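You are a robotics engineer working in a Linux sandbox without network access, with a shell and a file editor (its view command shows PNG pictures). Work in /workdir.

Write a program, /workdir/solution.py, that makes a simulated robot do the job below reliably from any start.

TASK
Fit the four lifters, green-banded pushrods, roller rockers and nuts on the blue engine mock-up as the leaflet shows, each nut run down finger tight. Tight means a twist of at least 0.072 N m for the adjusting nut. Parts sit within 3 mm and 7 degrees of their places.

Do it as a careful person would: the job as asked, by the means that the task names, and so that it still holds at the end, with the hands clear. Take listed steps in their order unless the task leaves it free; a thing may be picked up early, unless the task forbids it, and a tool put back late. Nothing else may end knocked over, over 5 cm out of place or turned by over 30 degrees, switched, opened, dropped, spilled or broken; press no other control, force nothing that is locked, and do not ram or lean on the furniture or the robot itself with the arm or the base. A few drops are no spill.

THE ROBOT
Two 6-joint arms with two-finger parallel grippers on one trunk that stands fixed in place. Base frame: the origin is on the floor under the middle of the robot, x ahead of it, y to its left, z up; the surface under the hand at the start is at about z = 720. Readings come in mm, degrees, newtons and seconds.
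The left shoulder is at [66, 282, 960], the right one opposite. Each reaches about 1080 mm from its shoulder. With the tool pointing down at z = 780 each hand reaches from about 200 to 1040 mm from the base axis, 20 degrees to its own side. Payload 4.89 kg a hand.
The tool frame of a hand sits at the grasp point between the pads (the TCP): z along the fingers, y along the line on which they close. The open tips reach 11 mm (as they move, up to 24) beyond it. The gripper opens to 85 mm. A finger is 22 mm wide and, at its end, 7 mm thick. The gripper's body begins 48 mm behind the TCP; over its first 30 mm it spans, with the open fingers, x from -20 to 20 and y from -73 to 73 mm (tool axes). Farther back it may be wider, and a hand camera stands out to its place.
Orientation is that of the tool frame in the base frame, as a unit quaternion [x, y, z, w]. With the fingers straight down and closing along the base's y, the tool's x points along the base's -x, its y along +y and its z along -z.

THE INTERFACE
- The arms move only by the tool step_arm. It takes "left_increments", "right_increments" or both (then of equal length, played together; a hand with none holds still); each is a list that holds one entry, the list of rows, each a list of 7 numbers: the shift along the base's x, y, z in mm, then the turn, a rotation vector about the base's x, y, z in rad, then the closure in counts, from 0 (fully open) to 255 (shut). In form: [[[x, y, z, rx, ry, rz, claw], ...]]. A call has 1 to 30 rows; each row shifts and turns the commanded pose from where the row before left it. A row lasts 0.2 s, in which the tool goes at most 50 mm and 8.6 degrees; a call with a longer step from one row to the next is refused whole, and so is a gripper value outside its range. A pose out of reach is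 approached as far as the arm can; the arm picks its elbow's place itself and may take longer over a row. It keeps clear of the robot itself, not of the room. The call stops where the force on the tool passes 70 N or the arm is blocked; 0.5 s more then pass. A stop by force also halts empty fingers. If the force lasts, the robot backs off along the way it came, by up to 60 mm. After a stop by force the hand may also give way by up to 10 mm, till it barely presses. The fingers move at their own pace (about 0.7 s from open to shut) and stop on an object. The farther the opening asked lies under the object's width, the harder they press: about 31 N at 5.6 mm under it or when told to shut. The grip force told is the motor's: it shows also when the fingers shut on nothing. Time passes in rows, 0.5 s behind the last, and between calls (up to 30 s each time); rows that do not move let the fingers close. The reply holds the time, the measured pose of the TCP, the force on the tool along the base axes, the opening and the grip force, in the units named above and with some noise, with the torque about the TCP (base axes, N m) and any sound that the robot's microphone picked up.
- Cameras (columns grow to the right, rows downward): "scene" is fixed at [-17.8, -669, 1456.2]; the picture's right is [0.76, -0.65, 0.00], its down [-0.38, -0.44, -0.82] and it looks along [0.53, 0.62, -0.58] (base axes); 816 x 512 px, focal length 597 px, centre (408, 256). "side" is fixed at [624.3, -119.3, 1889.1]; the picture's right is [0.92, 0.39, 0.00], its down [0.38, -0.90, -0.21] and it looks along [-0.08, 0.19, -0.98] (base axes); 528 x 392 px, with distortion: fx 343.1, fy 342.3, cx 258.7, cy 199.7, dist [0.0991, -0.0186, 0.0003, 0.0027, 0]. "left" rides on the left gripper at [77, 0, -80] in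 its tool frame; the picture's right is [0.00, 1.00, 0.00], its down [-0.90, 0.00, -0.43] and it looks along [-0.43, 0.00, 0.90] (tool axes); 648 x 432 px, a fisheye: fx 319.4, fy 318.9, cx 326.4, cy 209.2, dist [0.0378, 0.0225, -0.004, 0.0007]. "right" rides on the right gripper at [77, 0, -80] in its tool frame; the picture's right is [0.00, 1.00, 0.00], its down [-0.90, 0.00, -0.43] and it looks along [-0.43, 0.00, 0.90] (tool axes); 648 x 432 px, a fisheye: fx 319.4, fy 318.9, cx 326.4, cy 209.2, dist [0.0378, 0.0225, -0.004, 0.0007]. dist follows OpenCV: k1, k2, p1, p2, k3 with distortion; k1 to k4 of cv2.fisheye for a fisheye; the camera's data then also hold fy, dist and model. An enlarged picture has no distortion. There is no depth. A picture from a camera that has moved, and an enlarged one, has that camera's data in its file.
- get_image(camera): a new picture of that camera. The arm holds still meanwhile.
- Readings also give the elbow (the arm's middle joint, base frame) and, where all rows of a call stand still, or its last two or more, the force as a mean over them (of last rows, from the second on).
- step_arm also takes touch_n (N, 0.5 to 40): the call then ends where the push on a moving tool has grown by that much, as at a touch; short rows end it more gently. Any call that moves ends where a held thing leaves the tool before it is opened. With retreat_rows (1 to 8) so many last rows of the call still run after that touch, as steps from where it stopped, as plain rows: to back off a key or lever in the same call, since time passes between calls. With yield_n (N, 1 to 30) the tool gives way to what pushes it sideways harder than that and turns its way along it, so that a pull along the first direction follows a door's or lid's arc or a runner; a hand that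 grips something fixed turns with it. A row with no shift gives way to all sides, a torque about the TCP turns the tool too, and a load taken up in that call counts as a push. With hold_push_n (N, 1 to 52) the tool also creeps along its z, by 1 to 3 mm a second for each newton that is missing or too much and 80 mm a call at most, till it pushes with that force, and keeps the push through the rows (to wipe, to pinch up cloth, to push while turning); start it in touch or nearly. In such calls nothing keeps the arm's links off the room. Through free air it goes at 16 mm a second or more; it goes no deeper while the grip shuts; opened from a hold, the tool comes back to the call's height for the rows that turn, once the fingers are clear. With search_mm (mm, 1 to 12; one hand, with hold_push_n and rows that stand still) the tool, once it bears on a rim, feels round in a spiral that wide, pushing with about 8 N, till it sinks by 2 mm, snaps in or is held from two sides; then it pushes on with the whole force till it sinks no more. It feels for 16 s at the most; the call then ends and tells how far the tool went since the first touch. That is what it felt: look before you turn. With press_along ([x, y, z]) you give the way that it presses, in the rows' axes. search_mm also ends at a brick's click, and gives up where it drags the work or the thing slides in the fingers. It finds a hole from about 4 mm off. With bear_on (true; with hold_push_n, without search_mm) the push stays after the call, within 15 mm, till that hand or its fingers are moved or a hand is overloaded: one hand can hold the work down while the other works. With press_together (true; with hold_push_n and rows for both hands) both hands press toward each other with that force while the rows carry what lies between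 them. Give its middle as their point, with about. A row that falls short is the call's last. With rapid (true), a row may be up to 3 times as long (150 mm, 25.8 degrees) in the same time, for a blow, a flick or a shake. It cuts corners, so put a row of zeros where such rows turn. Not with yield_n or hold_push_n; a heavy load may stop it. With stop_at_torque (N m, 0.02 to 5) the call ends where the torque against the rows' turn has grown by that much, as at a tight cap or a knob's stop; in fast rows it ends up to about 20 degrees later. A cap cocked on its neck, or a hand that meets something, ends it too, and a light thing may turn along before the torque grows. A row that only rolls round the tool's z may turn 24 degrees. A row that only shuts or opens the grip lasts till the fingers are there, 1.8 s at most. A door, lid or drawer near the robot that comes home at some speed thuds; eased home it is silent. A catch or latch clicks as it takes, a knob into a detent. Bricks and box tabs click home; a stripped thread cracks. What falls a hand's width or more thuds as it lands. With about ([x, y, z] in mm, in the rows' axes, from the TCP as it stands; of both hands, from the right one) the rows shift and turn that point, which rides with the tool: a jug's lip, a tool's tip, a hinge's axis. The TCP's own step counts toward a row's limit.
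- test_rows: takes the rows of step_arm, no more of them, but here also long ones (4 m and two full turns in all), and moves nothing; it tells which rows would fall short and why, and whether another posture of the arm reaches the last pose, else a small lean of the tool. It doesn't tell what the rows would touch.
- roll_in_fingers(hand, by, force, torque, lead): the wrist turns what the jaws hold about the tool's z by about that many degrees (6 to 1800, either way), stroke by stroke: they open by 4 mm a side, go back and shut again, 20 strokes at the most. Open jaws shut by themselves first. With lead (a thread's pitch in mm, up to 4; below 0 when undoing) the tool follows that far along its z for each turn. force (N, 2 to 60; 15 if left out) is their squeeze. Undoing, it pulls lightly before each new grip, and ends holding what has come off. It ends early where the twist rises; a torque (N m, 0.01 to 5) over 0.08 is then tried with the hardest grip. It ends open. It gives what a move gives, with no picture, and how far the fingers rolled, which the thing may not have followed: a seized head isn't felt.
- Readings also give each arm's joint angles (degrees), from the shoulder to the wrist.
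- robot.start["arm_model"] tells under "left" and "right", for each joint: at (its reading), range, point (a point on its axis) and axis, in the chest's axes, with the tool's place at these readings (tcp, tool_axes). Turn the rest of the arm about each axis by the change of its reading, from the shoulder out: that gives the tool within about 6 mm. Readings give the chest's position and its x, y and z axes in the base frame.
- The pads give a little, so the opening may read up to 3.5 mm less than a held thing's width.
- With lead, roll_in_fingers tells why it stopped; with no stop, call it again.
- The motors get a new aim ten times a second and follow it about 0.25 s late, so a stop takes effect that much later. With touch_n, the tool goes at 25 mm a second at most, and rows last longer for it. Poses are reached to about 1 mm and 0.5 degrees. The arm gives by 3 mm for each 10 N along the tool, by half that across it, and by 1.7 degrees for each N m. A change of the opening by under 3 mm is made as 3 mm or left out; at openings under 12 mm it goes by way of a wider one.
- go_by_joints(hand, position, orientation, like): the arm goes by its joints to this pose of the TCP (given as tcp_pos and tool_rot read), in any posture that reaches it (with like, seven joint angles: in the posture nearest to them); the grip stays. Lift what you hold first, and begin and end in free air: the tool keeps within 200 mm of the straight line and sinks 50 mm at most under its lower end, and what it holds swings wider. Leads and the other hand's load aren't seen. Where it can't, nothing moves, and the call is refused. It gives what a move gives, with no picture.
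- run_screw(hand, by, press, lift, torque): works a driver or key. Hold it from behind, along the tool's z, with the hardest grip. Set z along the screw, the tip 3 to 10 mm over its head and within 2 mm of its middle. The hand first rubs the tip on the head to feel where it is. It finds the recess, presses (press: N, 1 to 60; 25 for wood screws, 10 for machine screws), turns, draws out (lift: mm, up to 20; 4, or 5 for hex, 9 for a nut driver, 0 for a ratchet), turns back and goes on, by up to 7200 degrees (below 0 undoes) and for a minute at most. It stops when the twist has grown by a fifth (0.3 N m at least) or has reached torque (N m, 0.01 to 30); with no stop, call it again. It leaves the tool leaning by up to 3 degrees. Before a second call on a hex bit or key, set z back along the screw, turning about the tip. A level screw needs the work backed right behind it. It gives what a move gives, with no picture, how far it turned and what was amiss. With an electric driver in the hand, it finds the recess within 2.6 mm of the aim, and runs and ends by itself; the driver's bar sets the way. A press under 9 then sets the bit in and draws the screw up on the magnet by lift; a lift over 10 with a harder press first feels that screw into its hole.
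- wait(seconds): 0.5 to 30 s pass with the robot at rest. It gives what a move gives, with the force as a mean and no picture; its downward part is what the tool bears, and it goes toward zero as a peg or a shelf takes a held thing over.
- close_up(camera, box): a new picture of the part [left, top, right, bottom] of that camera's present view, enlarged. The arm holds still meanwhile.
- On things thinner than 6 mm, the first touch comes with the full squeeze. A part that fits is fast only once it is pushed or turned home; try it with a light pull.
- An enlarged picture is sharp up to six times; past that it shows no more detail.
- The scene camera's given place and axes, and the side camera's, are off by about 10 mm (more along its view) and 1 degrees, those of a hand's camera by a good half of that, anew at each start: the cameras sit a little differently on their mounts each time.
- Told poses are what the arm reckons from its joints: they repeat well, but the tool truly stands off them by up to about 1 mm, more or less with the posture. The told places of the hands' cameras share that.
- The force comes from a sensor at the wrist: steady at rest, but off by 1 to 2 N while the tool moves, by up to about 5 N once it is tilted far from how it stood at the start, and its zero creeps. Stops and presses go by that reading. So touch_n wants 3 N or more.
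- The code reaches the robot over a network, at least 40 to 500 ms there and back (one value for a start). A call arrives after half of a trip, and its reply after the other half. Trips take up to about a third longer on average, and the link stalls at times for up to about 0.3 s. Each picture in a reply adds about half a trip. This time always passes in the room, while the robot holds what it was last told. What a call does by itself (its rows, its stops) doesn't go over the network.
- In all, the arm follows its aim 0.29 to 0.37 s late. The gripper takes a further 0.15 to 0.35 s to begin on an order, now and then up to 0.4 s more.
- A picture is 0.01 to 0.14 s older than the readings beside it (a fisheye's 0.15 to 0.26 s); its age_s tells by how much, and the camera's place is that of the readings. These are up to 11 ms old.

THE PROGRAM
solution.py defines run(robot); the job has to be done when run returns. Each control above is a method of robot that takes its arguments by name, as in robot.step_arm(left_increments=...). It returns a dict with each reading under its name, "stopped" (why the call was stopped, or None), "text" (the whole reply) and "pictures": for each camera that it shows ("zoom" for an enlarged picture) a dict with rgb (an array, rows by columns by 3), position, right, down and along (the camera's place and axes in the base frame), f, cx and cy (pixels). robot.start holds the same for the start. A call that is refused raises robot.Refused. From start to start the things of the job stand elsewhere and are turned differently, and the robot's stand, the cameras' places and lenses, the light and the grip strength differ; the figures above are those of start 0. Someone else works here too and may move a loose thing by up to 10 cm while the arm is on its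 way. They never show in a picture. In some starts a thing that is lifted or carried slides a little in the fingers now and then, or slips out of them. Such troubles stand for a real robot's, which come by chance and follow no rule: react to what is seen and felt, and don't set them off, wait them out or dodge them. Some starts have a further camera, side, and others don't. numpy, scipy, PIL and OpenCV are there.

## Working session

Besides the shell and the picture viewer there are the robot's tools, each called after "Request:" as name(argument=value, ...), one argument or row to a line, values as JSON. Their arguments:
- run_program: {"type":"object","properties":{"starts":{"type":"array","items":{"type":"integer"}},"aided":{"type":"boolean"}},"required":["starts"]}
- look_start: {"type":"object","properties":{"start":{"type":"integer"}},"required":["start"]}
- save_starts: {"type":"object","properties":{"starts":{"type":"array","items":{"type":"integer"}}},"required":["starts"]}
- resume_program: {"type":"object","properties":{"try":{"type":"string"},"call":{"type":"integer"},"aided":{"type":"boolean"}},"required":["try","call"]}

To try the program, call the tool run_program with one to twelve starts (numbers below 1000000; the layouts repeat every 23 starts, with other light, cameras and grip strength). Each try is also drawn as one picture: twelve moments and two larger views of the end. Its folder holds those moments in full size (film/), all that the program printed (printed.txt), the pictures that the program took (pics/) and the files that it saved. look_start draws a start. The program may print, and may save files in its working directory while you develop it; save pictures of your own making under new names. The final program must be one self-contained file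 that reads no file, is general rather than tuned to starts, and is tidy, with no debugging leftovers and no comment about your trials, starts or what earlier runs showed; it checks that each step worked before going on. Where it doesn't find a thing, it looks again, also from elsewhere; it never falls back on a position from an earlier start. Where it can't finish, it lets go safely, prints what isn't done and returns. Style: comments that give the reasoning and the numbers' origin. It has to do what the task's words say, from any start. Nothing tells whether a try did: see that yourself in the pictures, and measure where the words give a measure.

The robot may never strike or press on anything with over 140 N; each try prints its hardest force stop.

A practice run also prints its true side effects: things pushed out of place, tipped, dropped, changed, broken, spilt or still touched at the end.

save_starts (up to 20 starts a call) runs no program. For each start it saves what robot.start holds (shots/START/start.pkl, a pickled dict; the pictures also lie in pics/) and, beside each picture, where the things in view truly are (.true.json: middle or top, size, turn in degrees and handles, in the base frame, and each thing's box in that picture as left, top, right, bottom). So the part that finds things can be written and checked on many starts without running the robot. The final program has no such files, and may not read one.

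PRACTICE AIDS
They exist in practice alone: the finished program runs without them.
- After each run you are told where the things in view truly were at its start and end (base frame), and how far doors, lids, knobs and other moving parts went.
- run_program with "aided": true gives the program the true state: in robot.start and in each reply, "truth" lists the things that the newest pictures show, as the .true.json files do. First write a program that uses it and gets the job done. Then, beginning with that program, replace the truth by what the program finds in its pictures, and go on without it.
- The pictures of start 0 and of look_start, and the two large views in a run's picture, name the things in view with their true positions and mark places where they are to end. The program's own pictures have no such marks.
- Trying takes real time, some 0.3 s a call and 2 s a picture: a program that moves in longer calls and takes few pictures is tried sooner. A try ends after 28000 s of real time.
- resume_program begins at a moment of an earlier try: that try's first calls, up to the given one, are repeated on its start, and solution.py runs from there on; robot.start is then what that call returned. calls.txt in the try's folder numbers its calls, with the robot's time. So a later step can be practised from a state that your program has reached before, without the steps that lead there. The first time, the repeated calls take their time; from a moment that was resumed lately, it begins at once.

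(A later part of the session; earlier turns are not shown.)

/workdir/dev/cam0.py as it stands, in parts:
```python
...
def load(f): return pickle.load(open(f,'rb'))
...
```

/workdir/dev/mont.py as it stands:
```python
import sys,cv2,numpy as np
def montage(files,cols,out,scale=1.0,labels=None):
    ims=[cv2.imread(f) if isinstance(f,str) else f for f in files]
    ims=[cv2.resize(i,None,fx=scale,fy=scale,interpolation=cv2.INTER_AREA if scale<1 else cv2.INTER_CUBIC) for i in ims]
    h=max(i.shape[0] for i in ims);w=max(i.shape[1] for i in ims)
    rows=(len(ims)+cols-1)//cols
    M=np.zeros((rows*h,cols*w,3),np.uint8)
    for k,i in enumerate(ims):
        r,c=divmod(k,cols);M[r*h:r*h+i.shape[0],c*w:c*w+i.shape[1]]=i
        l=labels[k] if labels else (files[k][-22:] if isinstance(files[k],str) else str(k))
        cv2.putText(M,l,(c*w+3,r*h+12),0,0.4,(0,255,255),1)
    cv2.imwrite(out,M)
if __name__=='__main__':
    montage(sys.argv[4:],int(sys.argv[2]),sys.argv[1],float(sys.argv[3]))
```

View /workdir/tmp/a.png

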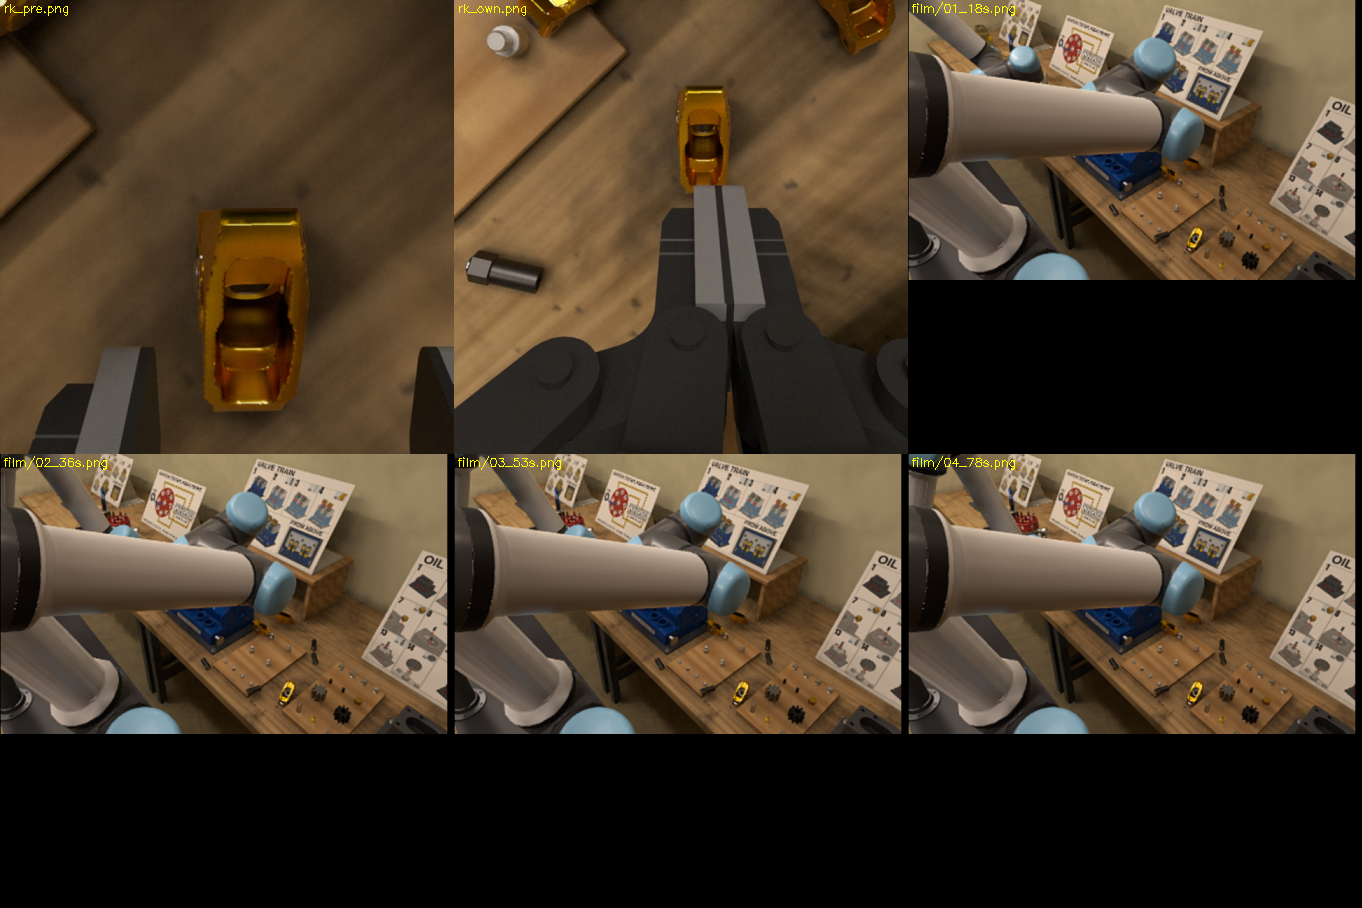

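```bash
cd /workdir; python3 - <<'E'
import sys;sys.path.insert(0,'dev')
import numpy as np,cv2,pickle
def L(f): return pickle.load(open(f,'rb'))
def G(p): return cv2.cvtColor(p['rgb'],cv2.COLOR_RGB2GRAY).astype(np.float32)
def warp(a,b):
    # b seen in a's pixels
    v,u=np.mgrid[:648,:648];x=(u-a['cx'])/a['f'];y=(v-a['cy'])/a['f']
    if 'dist' in b:
        r=np.hypot(x,y)+1e-9;t=np.arctan(r);k=b['dist'];s=t*(1+k[0]*t**2+k[1]*t**4+k[2]*t**6+k[3]*t**8)/r;x=x*s;y=y*s
    return cv2.remap(G(b),(x*b['f']+b['cx']).astype('f'),(y*b.get('fy',b['f'])+b['cy']).astype('f'),cv2.INTER_CUBIC)
for fa,fb in [('006_start0/g_side_open','006_start0/g_arm'),('005_start0/r_sz03','005_start0/r_s03'),('005_start0/r_sz07','005_start0/r_s07'),('004_start0/leaf4','004_start0/leaf'),('004_start0/leaf5','004_start0/leaf')]:
    a,b=L('runs/'+fa+'.pkl'),L('runs/'+fb+'.pkl');W=np.eye(2,3,dtype='f')
    c,W=cv2.findTransformECC(G(a),warp(a,b),W,cv2.MOTION_AFFINE,(3,100,1e-6),None,5)
    print(a['f']/b['f'],c,W@[324,324,1]-324,W[:,:2].ravel(),a['position']-b['position'],a['along']-b['along'],a['box'],a['f'],a['cx'],a['cy'])
E
```

```text
2.1897243107769424 0.9963839904581575 [-0.30852617 -0.48616048] [ 9.9917114e-01  2.2488952e-04 -9.9126541e-04  9.9981040e-01] [-0.1  0.   0. ] [-0.0003  0.      0.0004] [216, 99, 436, 319] 873.7 325.2 324.6
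2.2470256731371325 0.9783569379191582 [-0.63225445 -1.9569589 ] [ 1.0013009e+00  4.7447038e-04 -8.8132125e-05  1.0008981e+00] [ 0.1 -0.1  0. ] [-0.0002 -0.0001  0.    ] [196, 79, 456, 339] 717.7 324.8 324.3
2.2470256731371325 0.9881935438692063 [-1.17907565 -1.36750932] [ 1.0005105e+00 -7.0790207e-04 -2.6880982e-04  1.0007279e+00] [ 0.  -0.1  0. ] [0. 0. 0.] [196, 79, 456, 339] 717.7 324.8 324.3
4.094865372573576 0.9753714479087178 [-3.68512376 -0.41608134] [ 1.0005714e+00 -3.0154307e-04  1.1457542e-03  1.0009710e+00] [ 0.  -0.1  0.1] [ 0.     -0.0003  0.    ] [255, 200, 405, 320] 1307.9 307.8 103.2
3.6859737006887916 0.9868138061188483 [-2.49547417 -0.05977729] [ 1.0027324e+00  7.5494632e-04 -1.3590105e-03  9.9980903e-01] [ 0.  -0.1  0.1] [ 0.     -0.0003  0.    ] [355, 200, 505, 320] 1177.3 -105.9 108.4
```

```bash
cd /workdir; mkdir -p src; cat > src/a_geometry.py <<'E'
"""Assemble the valve train of the blue engine mock-up.

The leaflet's order is kept: four lifters into the bores (cup up), four green-banded pushrods
into the lifters and guide forks, four rockers onto the studs (roller on the valve), and four
nuts (hex up), run down finger tight.

The hand cameras are calibrated on the bench and locate the engine. Each part is found in a
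survey, measured from close by, and gripped in a way that a clearance model allows both where it
lies and where it goes. A part without such a grip is first set down better. Every step is
checked by feel or in a picture, and is done again where it failed.

Units are mm, degrees and newtons. A pose is a 4 x 4 matrix; sizes come from measuring the
things in calibrated pictures unless a comment says otherwise.
"""
import itertools

import cv2
import numpy as np
from scipy import ndimage
from scipy.optimize import least_squares
from scipy.spatial.transform import Rotation

X, Y, Z = np.eye(3)
BENCH_Z = 720.0


class Trouble(Exception):
    """A step did not go as planned; the caller decides how to go on."""


# ---------------------------------------------------------------------------------- geometry

def norm(v):
    return np.linalg.norm(v, axis=-1)


def unit(v):
    v = np.asarray(v, float)
    return v / np.maximum(norm(v), 1e-12)[..., None]


def pose(position=(0, 0, 0), axes=np.eye(3)):
    result = np.eye(4)
    result[:3, :3], result[:3, 3] = axes, position
    return result


def shift(x=0.0, y=0.0, z=0.0):
    return pose((x, y, z))


def spin(rotation_vector):
    return cv2.Rodrigues(np.asarray(rotation_vector, float))[0]


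def turn(axis, degrees):
    return pose(axes=spin(np.radians(degrees) * axis))


def inverse(frame):
    return pose(-frame[:3, 3] @ frame[:3, :3], frame[:3, :3].T)


def carry(frame, points):
    """Points given in a frame, expressed in the frame's parent."""
    return np.asarray(points, float) @ frame[:3, :3].T + frame[:3, 3]


def angle(a, b):
    return np.degrees(np.arccos(np.clip(unit(a) @ unit(b), -1, 1)))


def turned(a, b):
    """The angle between the orientations of two poses."""
    return np.degrees(np.arccos(np.clip((np.sum(a[:3, :3] * b[:3, :3]) - 1) / 2, -1, 1)))


def heading(frame):
    return np.degrees(np.arctan2(frame[1, 0], frame[0, 0]))


def aimed(position, z_axis, x_hint):
    """A pose with the given z axis, and its x axis as near to the hint as that allows."""
    z = unit(z_axis)
    y = unit(np.cross(z, x_hint))
    return pose(position, np.column_stack([np.cross(y, z), y, z]))


def ring(radius, z=0.0, count=24):
    a = np.arange(count) * 2 * np.pi / count
    return np.column_stack([radius * np.cos(a), radius * np.sin(a), np.full(count, float(z))])


def lattice(*axes):
    return np.stack(np.meshgrid(*axes, indexing="ij"), -1).reshape(-1, len(axes)).astype(float)


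class Solid:
    """A box, or a cylinder along its z axis, that blocks the way and the view."""

    def __init__(self, frame, half, is_round=False):
        self.frame, self.half, self.is_round = frame, np.asarray(half, float), is_round

    def moved(self, frame):
        return Solid(frame @ self.frame, self.half, self.is_round)

    def local(self, points):
        return (points - self.frame[:3, 3]) @ self.frame[:3, :3]

    def distance(self, points):
        """Signed distance of points from the surface."""
        q = np.abs(self.local(points))
        if self.is_round:
            q = np.stack([np.hypot(q[..., 0], q[..., 1]), q[..., 2]], -1) - self.half[1:]
        else:
            q = q - self.half
        return norm(np.maximum(q, 0)) + np.minimum(q.max(-1), 0)

    def hides(self, eye, points, grow=0.0):
        """Whether the lines of sight from the eye to the points cross the solid."""
        start, half = self.local(eye), self.half + grow
        step = self.local(points) - start + 1e-9
        a, b = (-half - start) / step, (half - start) / step
        enter, leave = np.minimum(a, b).max(-1), np.maximum(a, b).min(-1)
        if self.is_round:
            square = np.sum(step[:, :2] ** 2, -1)
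            middle = -(step[:, :2] @ start[:2]) / square
            reach = middle ** 2 - (start[:2] @ start[:2] - half[0] ** 2) / square
            reach = np.sign(reach) * np.sqrt(np.abs(reach))
            enter, leave = np.maximum(enter, middle - reach), np.minimum(leave, middle + reach)
        return (enter < leave) & (enter < 1) & (leave > 0)

    def corners(self, grow=0.0):
        x, y, z = self.half + grow
        if self.is_round:
            return carry(self.frame, np.vstack([ring(x, -z, 16), ring(x, z, 16)]))
        return carry(self.frame, lattice([-x, x], [-y, y], [-z, z]))


def box(xs, ys, zs):
    spans = np.array([xs, ys, zs], float)
    return Solid(pose(spans.mean(1)), np.ptp(spans, axis=1) / 2)


def post(x, y, radius, zs):
    return Solid(shift(x, y, np.mean(zs)), (radius, radius, np.ptp(zs) / 2), True)


def placed(frame, solids):
    return [solid.moved(frame) for solid in solids]


def hidden(eye, points, solids, grow=0.0):
    result = np.zeros(len(points), bool)
    for solid in solids:
        result |= solid.hides(eye, points, grow)
    return result


E
cat > src/b_view.py <<'E'
# ---------------------------------------------------------------------------------- pictures

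class View:
    """A picture with its camera. `mount` corrects the told camera pose, in the camera's axes."""

    def __init__(self, picture, mount=np.eye(4)):
        self.rgb = np.ascontiguousarray(picture["rgb"])
        u, _, vt = np.linalg.svd(np.column_stack([picture[k] for k in ("right", "down", "along")]))
        self.told = pose(picture["position"], u @ vt)
        self.frame = self.told @ mount
        self.focal = np.array([picture["f"], picture.get("fy", picture["f"])], float)
        # The told centre counts from the first pixel's edge, arrays count from its middle.
        self.centre = np.array([picture["cx"], picture["cy"]], float) - 0.5
        self.model, self.dist = picture.get("model"), picture.get("dist")
        self.size = np.array(self.rgb.shape[1::-1])
        self.fingers = []  # solids of the hand that took the picture
        self.cache = {}

    @property
    def eye(self):
        return self.frame[:3, 3]

    def project(self, points):
        q = (points - self.eye) @ self.frame[:3, :3]
        xy = q[..., :2] / np.maximum(q[..., 2:], 1.0)
        if self.model:
            r, k = norm(xy)[..., None] + 1e-9, self.dist
            if self.model == "fisheye":
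                t = np.arctan(r)
                xy = xy * t * np.polyval([k[3], k[2], k[1], k[0], 1], t * t) / r
            else:
                xy = xy * np.polyval([k[4], k[1], k[0], 1], np.minimum(r * r, 1.5))
        return xy * self.focal + self.centre

    def sights(self, pixels):
        """Lines of sight of an enlarged (undistorted) picture, in the camera's axes."""
        xy = (np.asarray(pixels, float) - self.centre) / self.focal
        return unit(np.concatenate([xy, np.ones_like(xy[..., :1])], -1))

    def at_height(self, pixels, z):
        rays = self.sights(pixels) @ self.frame[:3, :3].T
        return self.eye + rays * (z - self.eye[2]) / rays[..., 2:]

    def within(self, pixels, border=2):
        return np.all((pixels >= border) & (pixels <= self.size - 1 - border), -1)

    def scale(self, point):
        """Pixels for each mm at a point."""
        return self.focal[0] / max((point - self.eye) @ self.frame[:3, 2], 1.0)


def sample(image, pixels):
    """Bilinear samples of a float picture at an (n, m, 2) array of pixels."""
    return cv2.remap(image, pixels.astype(np.float32), None, cv2.INTER_LINEAR,
                     borderMode=cv2.BORDER_REPLICATE)


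E
cat > dev/dv.py <<'E'
import glob,pickle,sys,time,os,json
sys.path.insert(0,'/workdir/dev')
for _f in sorted(glob.glob('/workdir/src/*.py')): exec(compile(open(_f).read(),_f,'exec'))
from mont import montage
np.set_printoptions(precision=2,suppress=True,linewidth=170)
def load(f): return pickle.load(open(f,'rb'))
M0=pose((-6.21,0.52,11.98),spin(np.radians([-0.03,-0.98,0.1])))
def canvas(v,k=1,g=.7):
    return cv2.resize((255*(v.rgb[:,:,::-1]/255.)**g).astype(np.uint8),None,fx=k,fy=k,interpolation=cv2.INTER_CUBIC)
def line(im,v,a,b,col,k=1):
    P=np.linspace(a,b,30);P=P[(P-v.eye)@v.frame[:3,2]>30]
    if len(P)>1: cv2.polylines(im,[np.int32(np.clip((v.project(P)+.5)*k-.5,-9000,9000)*16)],False,col,1,cv2.LINE_AA,4)
def draw(im,v,solids,k=1,col=(0,255,0)):
    for s in solids:
        c=s.corners()
        E=[(i,(i+1)%16) for i in range(16)]+[(16+i,16+(i+1)%16) for i in range(16)]+[(i,i+16) for i in range(0,16,4)] if s.is_round else [(i,i^b) for i in range(8) for b in(1,2,4) if i<i^b]
        for i,j in E: line(im,v,c[i],c[j],col,k)
    return im
def ray(v,u,w):
    if v.model=='fisheye':
        K=np.array([[v.focal[0],0,v.centre[0]],[0,v.focal[1],v.centre[1]],[0,0,1]])
        d=unit(np.r_[cv2.fisheye.undistortPoints(np.array([[[u,w]]],float),K,np.array(v.dist))[0,0],1])
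    else: d=v.sights([u,w])
    return v.eye,v.frame[:3,:3]@d
def tri(rays):
    A=sum(np.eye(3)-np.outer(d,d) for o,d in rays); b=sum((np.eye(3)-np.outer(d,d))@o for o,d in rays)
    P=np.linalg.solve(A,b); return P,np.array([np.linalg.norm(np.cross(P-o,d)) for o,d in rays])
E
python3 - <<'E'
import sys;sys.path.insert(0,'dev')
from dv import *
d='runs/005_start0/'
fs=[d+f'r_s{i:02d}.pkl' for i in (0,1,5,6,8,10,11)]+['runs/004_start0/leaf.pkl',d+'r_e9.pkl']
montage([canvas(View(load(f),M0)) for f in fs],3,'tmp/a.png')
E
```

```text
(no output)
```

View /workdir/tmp/a.png

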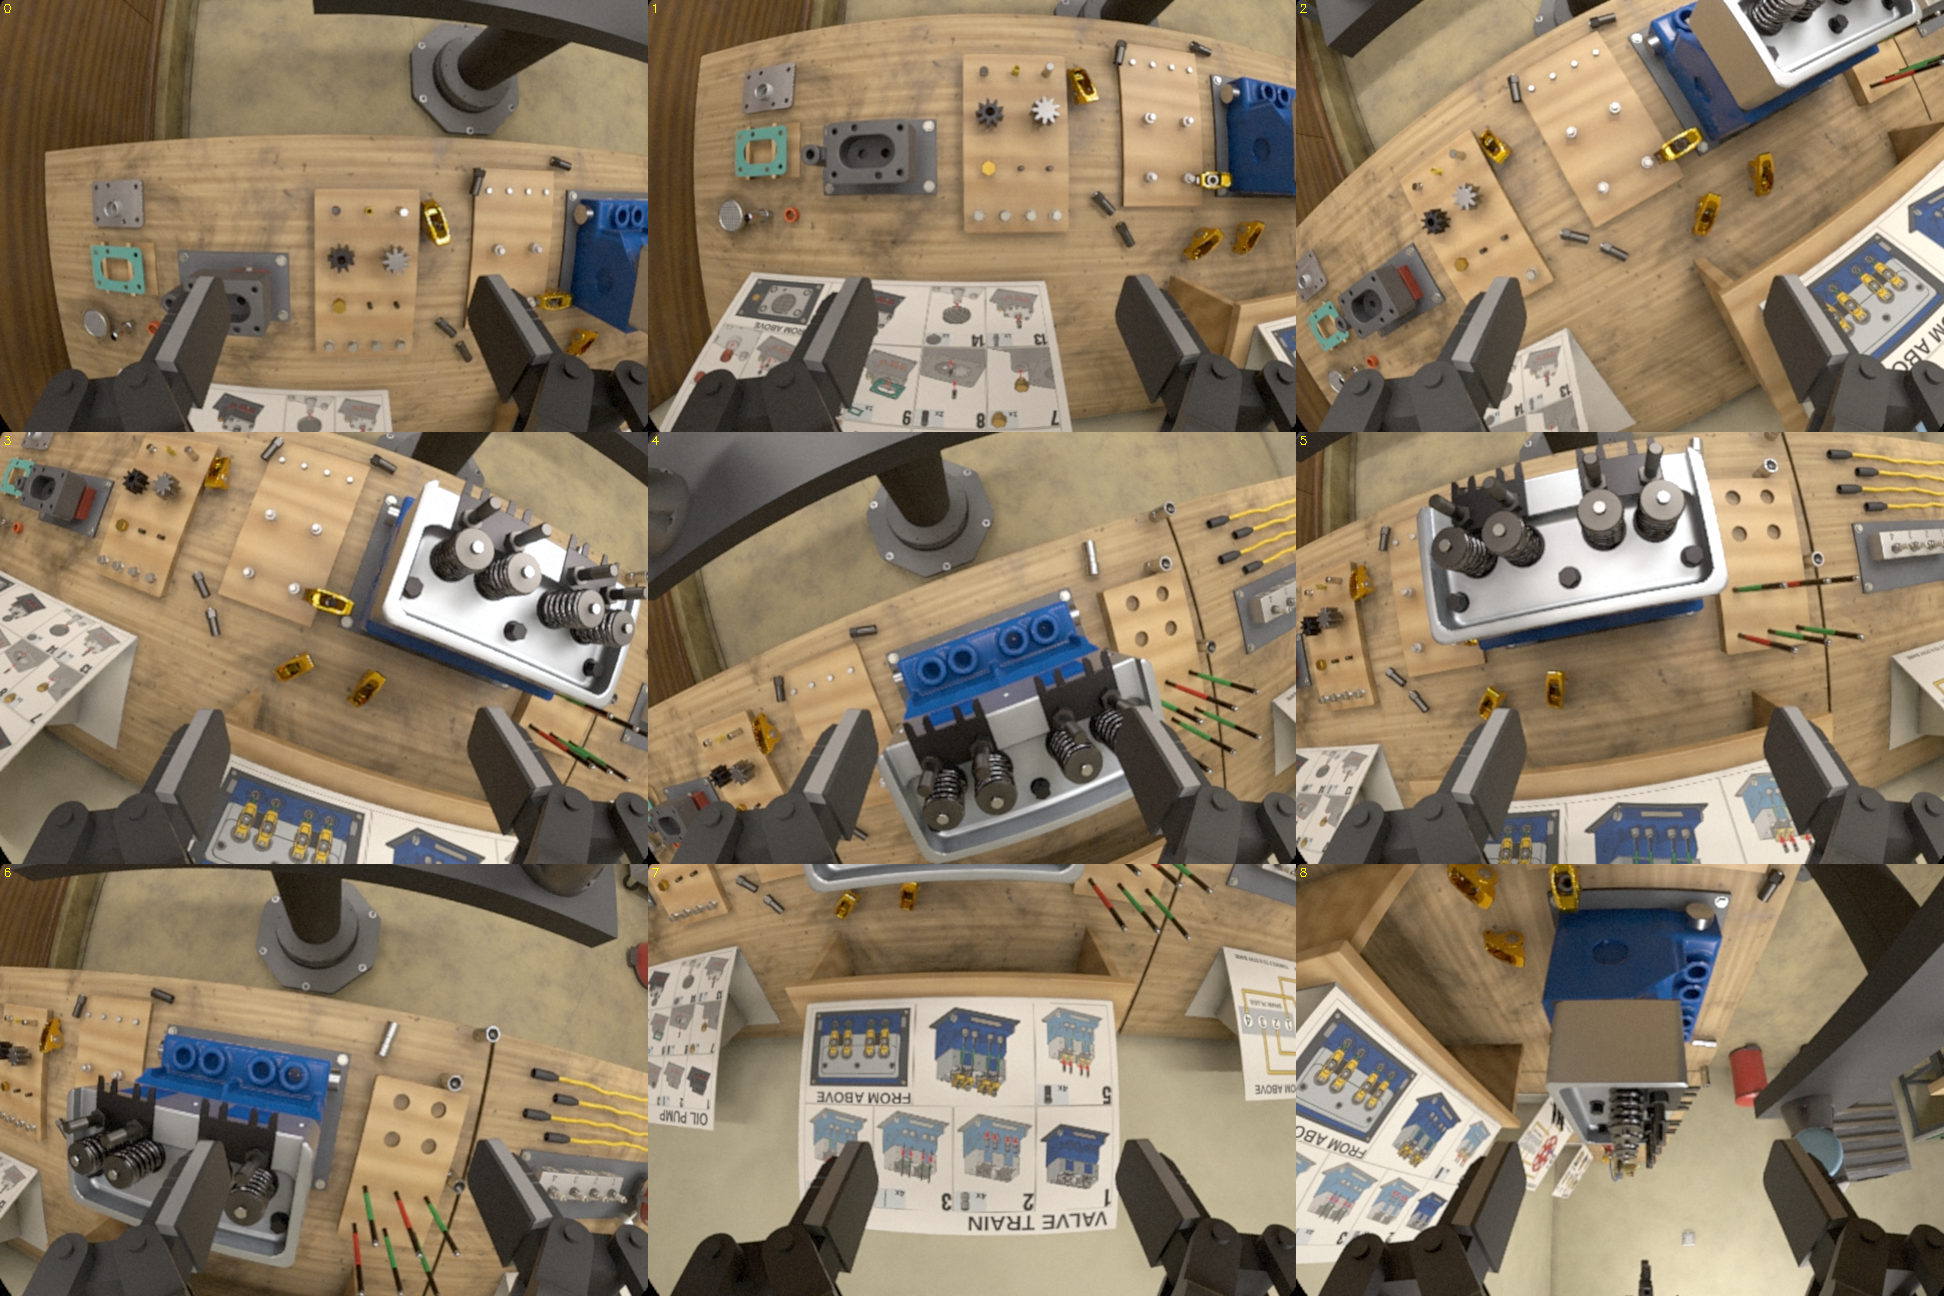

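```bash
cd /workdir; ls; ls dev src runs; cat src/a_geometry.py; cat src/b_view.py
```

```text
dev
pics
runs
shots
solution.py
src
start0
tmp
dev:
ba0.py
ba1.py
cam0.py
cam1.py
dv.py
e1.py
e2.py
e3.py
e4.py
e5.py
mont.py
xlib.py

runs:
003_start1
004_start0
005_start0
006_start0
007_start0
008_start0
009_start0

src:
a_geometry.py
b_view.py
"""Assemble the valve train of the blue engine mock-up.

The leaflet's order is kept: four lifters into the bores (cup up), four green-banded pushrods
into the lifters and guide forks, four rockers onto the studs (roller on the valve), and four
nuts (hex up), run down finger tight.

The hand cameras are calibrated on the bench and locate the engine. Each part is found in a
survey, measured from close by, and gripped in a way that a clearance model allows both where it
lies and where it goes. A part without such a grip is first set down better. Every step is
checked by feel or in a picture, and is done again where it failed.

Units are mm, degrees and newtons. A pose is a 4 x 4 matrix; sizes come from measuring the
things in calibrated pictures unless a comment says otherwise.
"""
import itertools

import cv2
import numpy as np
from scipy import ndimage
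from scipy.optimize import least_squares
from scipy.spatial.transform import Rotation

X, Y, Z = np.eye(3)
BENCH_Z = 720.0


class Trouble(Exception):
    """A step did not go as planned; the caller decides how to go on."""


# ---------------------------------------------------------------------------------- geometry

def norm(v):
    return np.linalg.norm(v, axis=-1)


def unit(v):
    v = np.asarray(v, float)
    return v / np.maximum(norm(v), 1e-12)[..., None]


def pose(position=(0, 0, 0), axes=np.eye(3)):
    result = np.eye(4)
    result[:3, :3], result[:3, 3] = axes, position
    return result


def shift(x=0.0, y=0.0, z=0.0):
    return pose((x, y, z))


def spin(rotation_vector):
    return cv2.Rodrigues(np.asarray(rotation_vector, float))[0]


def turn(axis, degrees):
    return pose(axes=spin(np.radians(degrees) * axis))


def inverse(frame):
    return pose(-frame[:3, 3] @ frame[:3, :3], frame[:3, :3].T)


def carry(frame, points):
    """Points given in a frame, expressed in the frame's parent."""
    return np.asarray(points, float) @ frame[:3, :3].T + frame[:3, 3]


def angle(a, b):
    return np.degrees(np.arccos(np.clip(unit(a) @ unit(b), -1, 1)))


def turned(a, b):
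    """The angle between the orientations of two poses."""
    return np.degrees(np.arccos(np.clip((np.sum(a[:3, :3] * b[:3, :3]) - 1) / 2, -1, 1)))


def heading(frame):
    return np.degrees(np.arctan2(frame[1, 0], frame[0, 0]))


def aimed(position, z_axis, x_hint):
    """A pose with the given z axis, and its x axis as near to the hint as that allows."""
    z = unit(z_axis)
    y = unit(np.cross(z, x_hint))
    return pose(position, np.column_stack([np.cross(y, z), y, z]))


def ring(radius, z=0.0, count=24):
    a = np.arange(count) * 2 * np.pi / count
    return np.column_stack([radius * np.cos(a), radius * np.sin(a), np.full(count, float(z))])


def lattice(*axes):
    return np.stack(np.meshgrid(*axes, indexing="ij"), -1).reshape(-1, len(axes)).astype(float)


class Solid:
    """A box, or a cylinder along its z axis, that blocks the way and the view."""

    def __init__(self, frame, half, is_round=False):
        self.frame, self.half, self.is_round = frame, np.asarray(half, float), is_round

    def moved(self, frame):
        return Solid(frame @ self.frame, self.half, self.is_round)

    def local(self, points):
        return (points - self.frame[:3, 3]) @ self.frame[:3, :3]

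    def distance(self, points):
        """Signed distance of points from the surface."""
        q = np.abs(self.local(points))
        if self.is_round:
            q = np.stack([np.hypot(q[..., 0], q[..., 1]), q[..., 2]], -1) - self.half[1:]
        else:
            q = q - self.half
        return norm(np.maximum(q, 0)) + np.minimum(q.max(-1), 0)

    def hides(self, eye, points, grow=0.0):
        """Whether the lines of sight from the eye to the points cross the solid."""
        start, half = self.local(eye), self.half + grow
        step = self.local(points) - start + 1e-9
        a, b = (-half - start) / step, (half - start) / step
        enter, leave = np.minimum(a, b).max(-1), np.maximum(a, b).min(-1)
        if self.is_round:
            square = np.sum(step[:, :2] ** 2, -1)
            middle = -(step[:, :2] @ start[:2]) / square
            reach = middle ** 2 - (start[:2] @ start[:2] - half[0] ** 2) / square
            reach = np.sign(reach) * np.sqrt(np.abs(reach))
            enter, leave = np.maximum(enter, middle - reach), np.minimum(leave, middle + reach)
        return (enter < leave) & (enter < 1) & (leave > 0)

    def corners(self, grow=0.0):
        x, y, z = self.half + grow
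        if self.is_round:
            return carry(self.frame, np.vstack([ring(x, -z, 16), ring(x, z, 16)]))
        return carry(self.frame, lattice([-x, x], [-y, y], [-z, z]))


def box(xs, ys, zs):
    spans = np.array([xs, ys, zs], float)
    return Solid(pose(spans.mean(1)), np.ptp(spans, axis=1) / 2)


def post(x, y, radius, zs):
    return Solid(shift(x, y, np.mean(zs)), (radius, radius, np.ptp(zs) / 2), True)


def placed(frame, solids):
    return [solid.moved(frame) for solid in solids]


def hidden(eye, points, solids, grow=0.0):
    result = np.zeros(len(points), bool)
    for solid in solids:
        result |= solid.hides(eye, points, grow)
    return result


# ---------------------------------------------------------------------------------- pictures

class View:
    """A picture with its camera. `mount` corrects the told camera pose, in the camera's axes."""

    def __init__(self, picture, mount=np.eye(4)):
        self.rgb = np.ascontiguousarray(picture["rgb"])
        u, _, vt = np.linalg.svd(np.column_stack([picture[k] for k in ("right", "down", "along")]))
        self.told = pose(picture["position"], u @ vt)
        self.frame = self.told @ mount
        self.focal = np.array([picture["f"], picture.get("fy", picture["f"])], float)
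        # The told centre counts from the first pixel's edge, arrays count from its middle.
        self.centre = np.array([picture["cx"], picture["cy"]], float) - 0.5
        self.model, self.dist = picture.get("model"), picture.get("dist")
        self.size = np.array(self.rgb.shape[1::-1])
        self.fingers = []  # solids of the hand that took the picture
        self.cache = {}

    @property
    def eye(self):
        return self.frame[:3, 3]

    def project(self, points):
        q = (points - self.eye) @ self.frame[:3, :3]
        xy = q[..., :2] / np.maximum(q[..., 2:], 1.0)
        if self.model:
            r, k = norm(xy)[..., None] + 1e-9, self.dist
            if self.model == "fisheye":
                t = np.arctan(r)
                xy = xy * t * np.polyval([k[3], k[2], k[1], k[0], 1], t * t) / r
            else:
                xy = xy * np.polyval([k[4], k[1], k[0], 1], np.minimum(r * r, 1.5))
        return xy * self.focal + self.centre

    def sights(self, pixels):
        """Lines of sight of an enlarged (undistorted) picture, in the camera's axes."""
        xy = (np.asarray(pixels, float) - self.centre) / self.focal
        return unit(np.concatenate([xy, np.ones_like(xy[..., :1])], -1))

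    def at_height(self, pixels, z):
        rays = self.sights(pixels) @ self.frame[:3, :3].T
        return self.eye + rays * (z - self.eye[2]) / rays[..., 2:]

    def within(self, pixels, border=2):
        return np.all((pixels >= border) & (pixels <= self.size - 1 - border), -1)

    def scale(self, point):
        """Pixels for each mm at a point."""
        return self.focal[0] / max((point - self.eye) @ self.frame[:3, 2], 1.0)


def sample(image, pixels):
    """Bilinear samples of a float picture at an (n, m, 2) array of pixels."""
    return cv2.remap(image, pixels.astype(np.float32), None, cv2.INTER_LINEAR,
                     borderMode=cv2.BORDER_REPLICATE)
```

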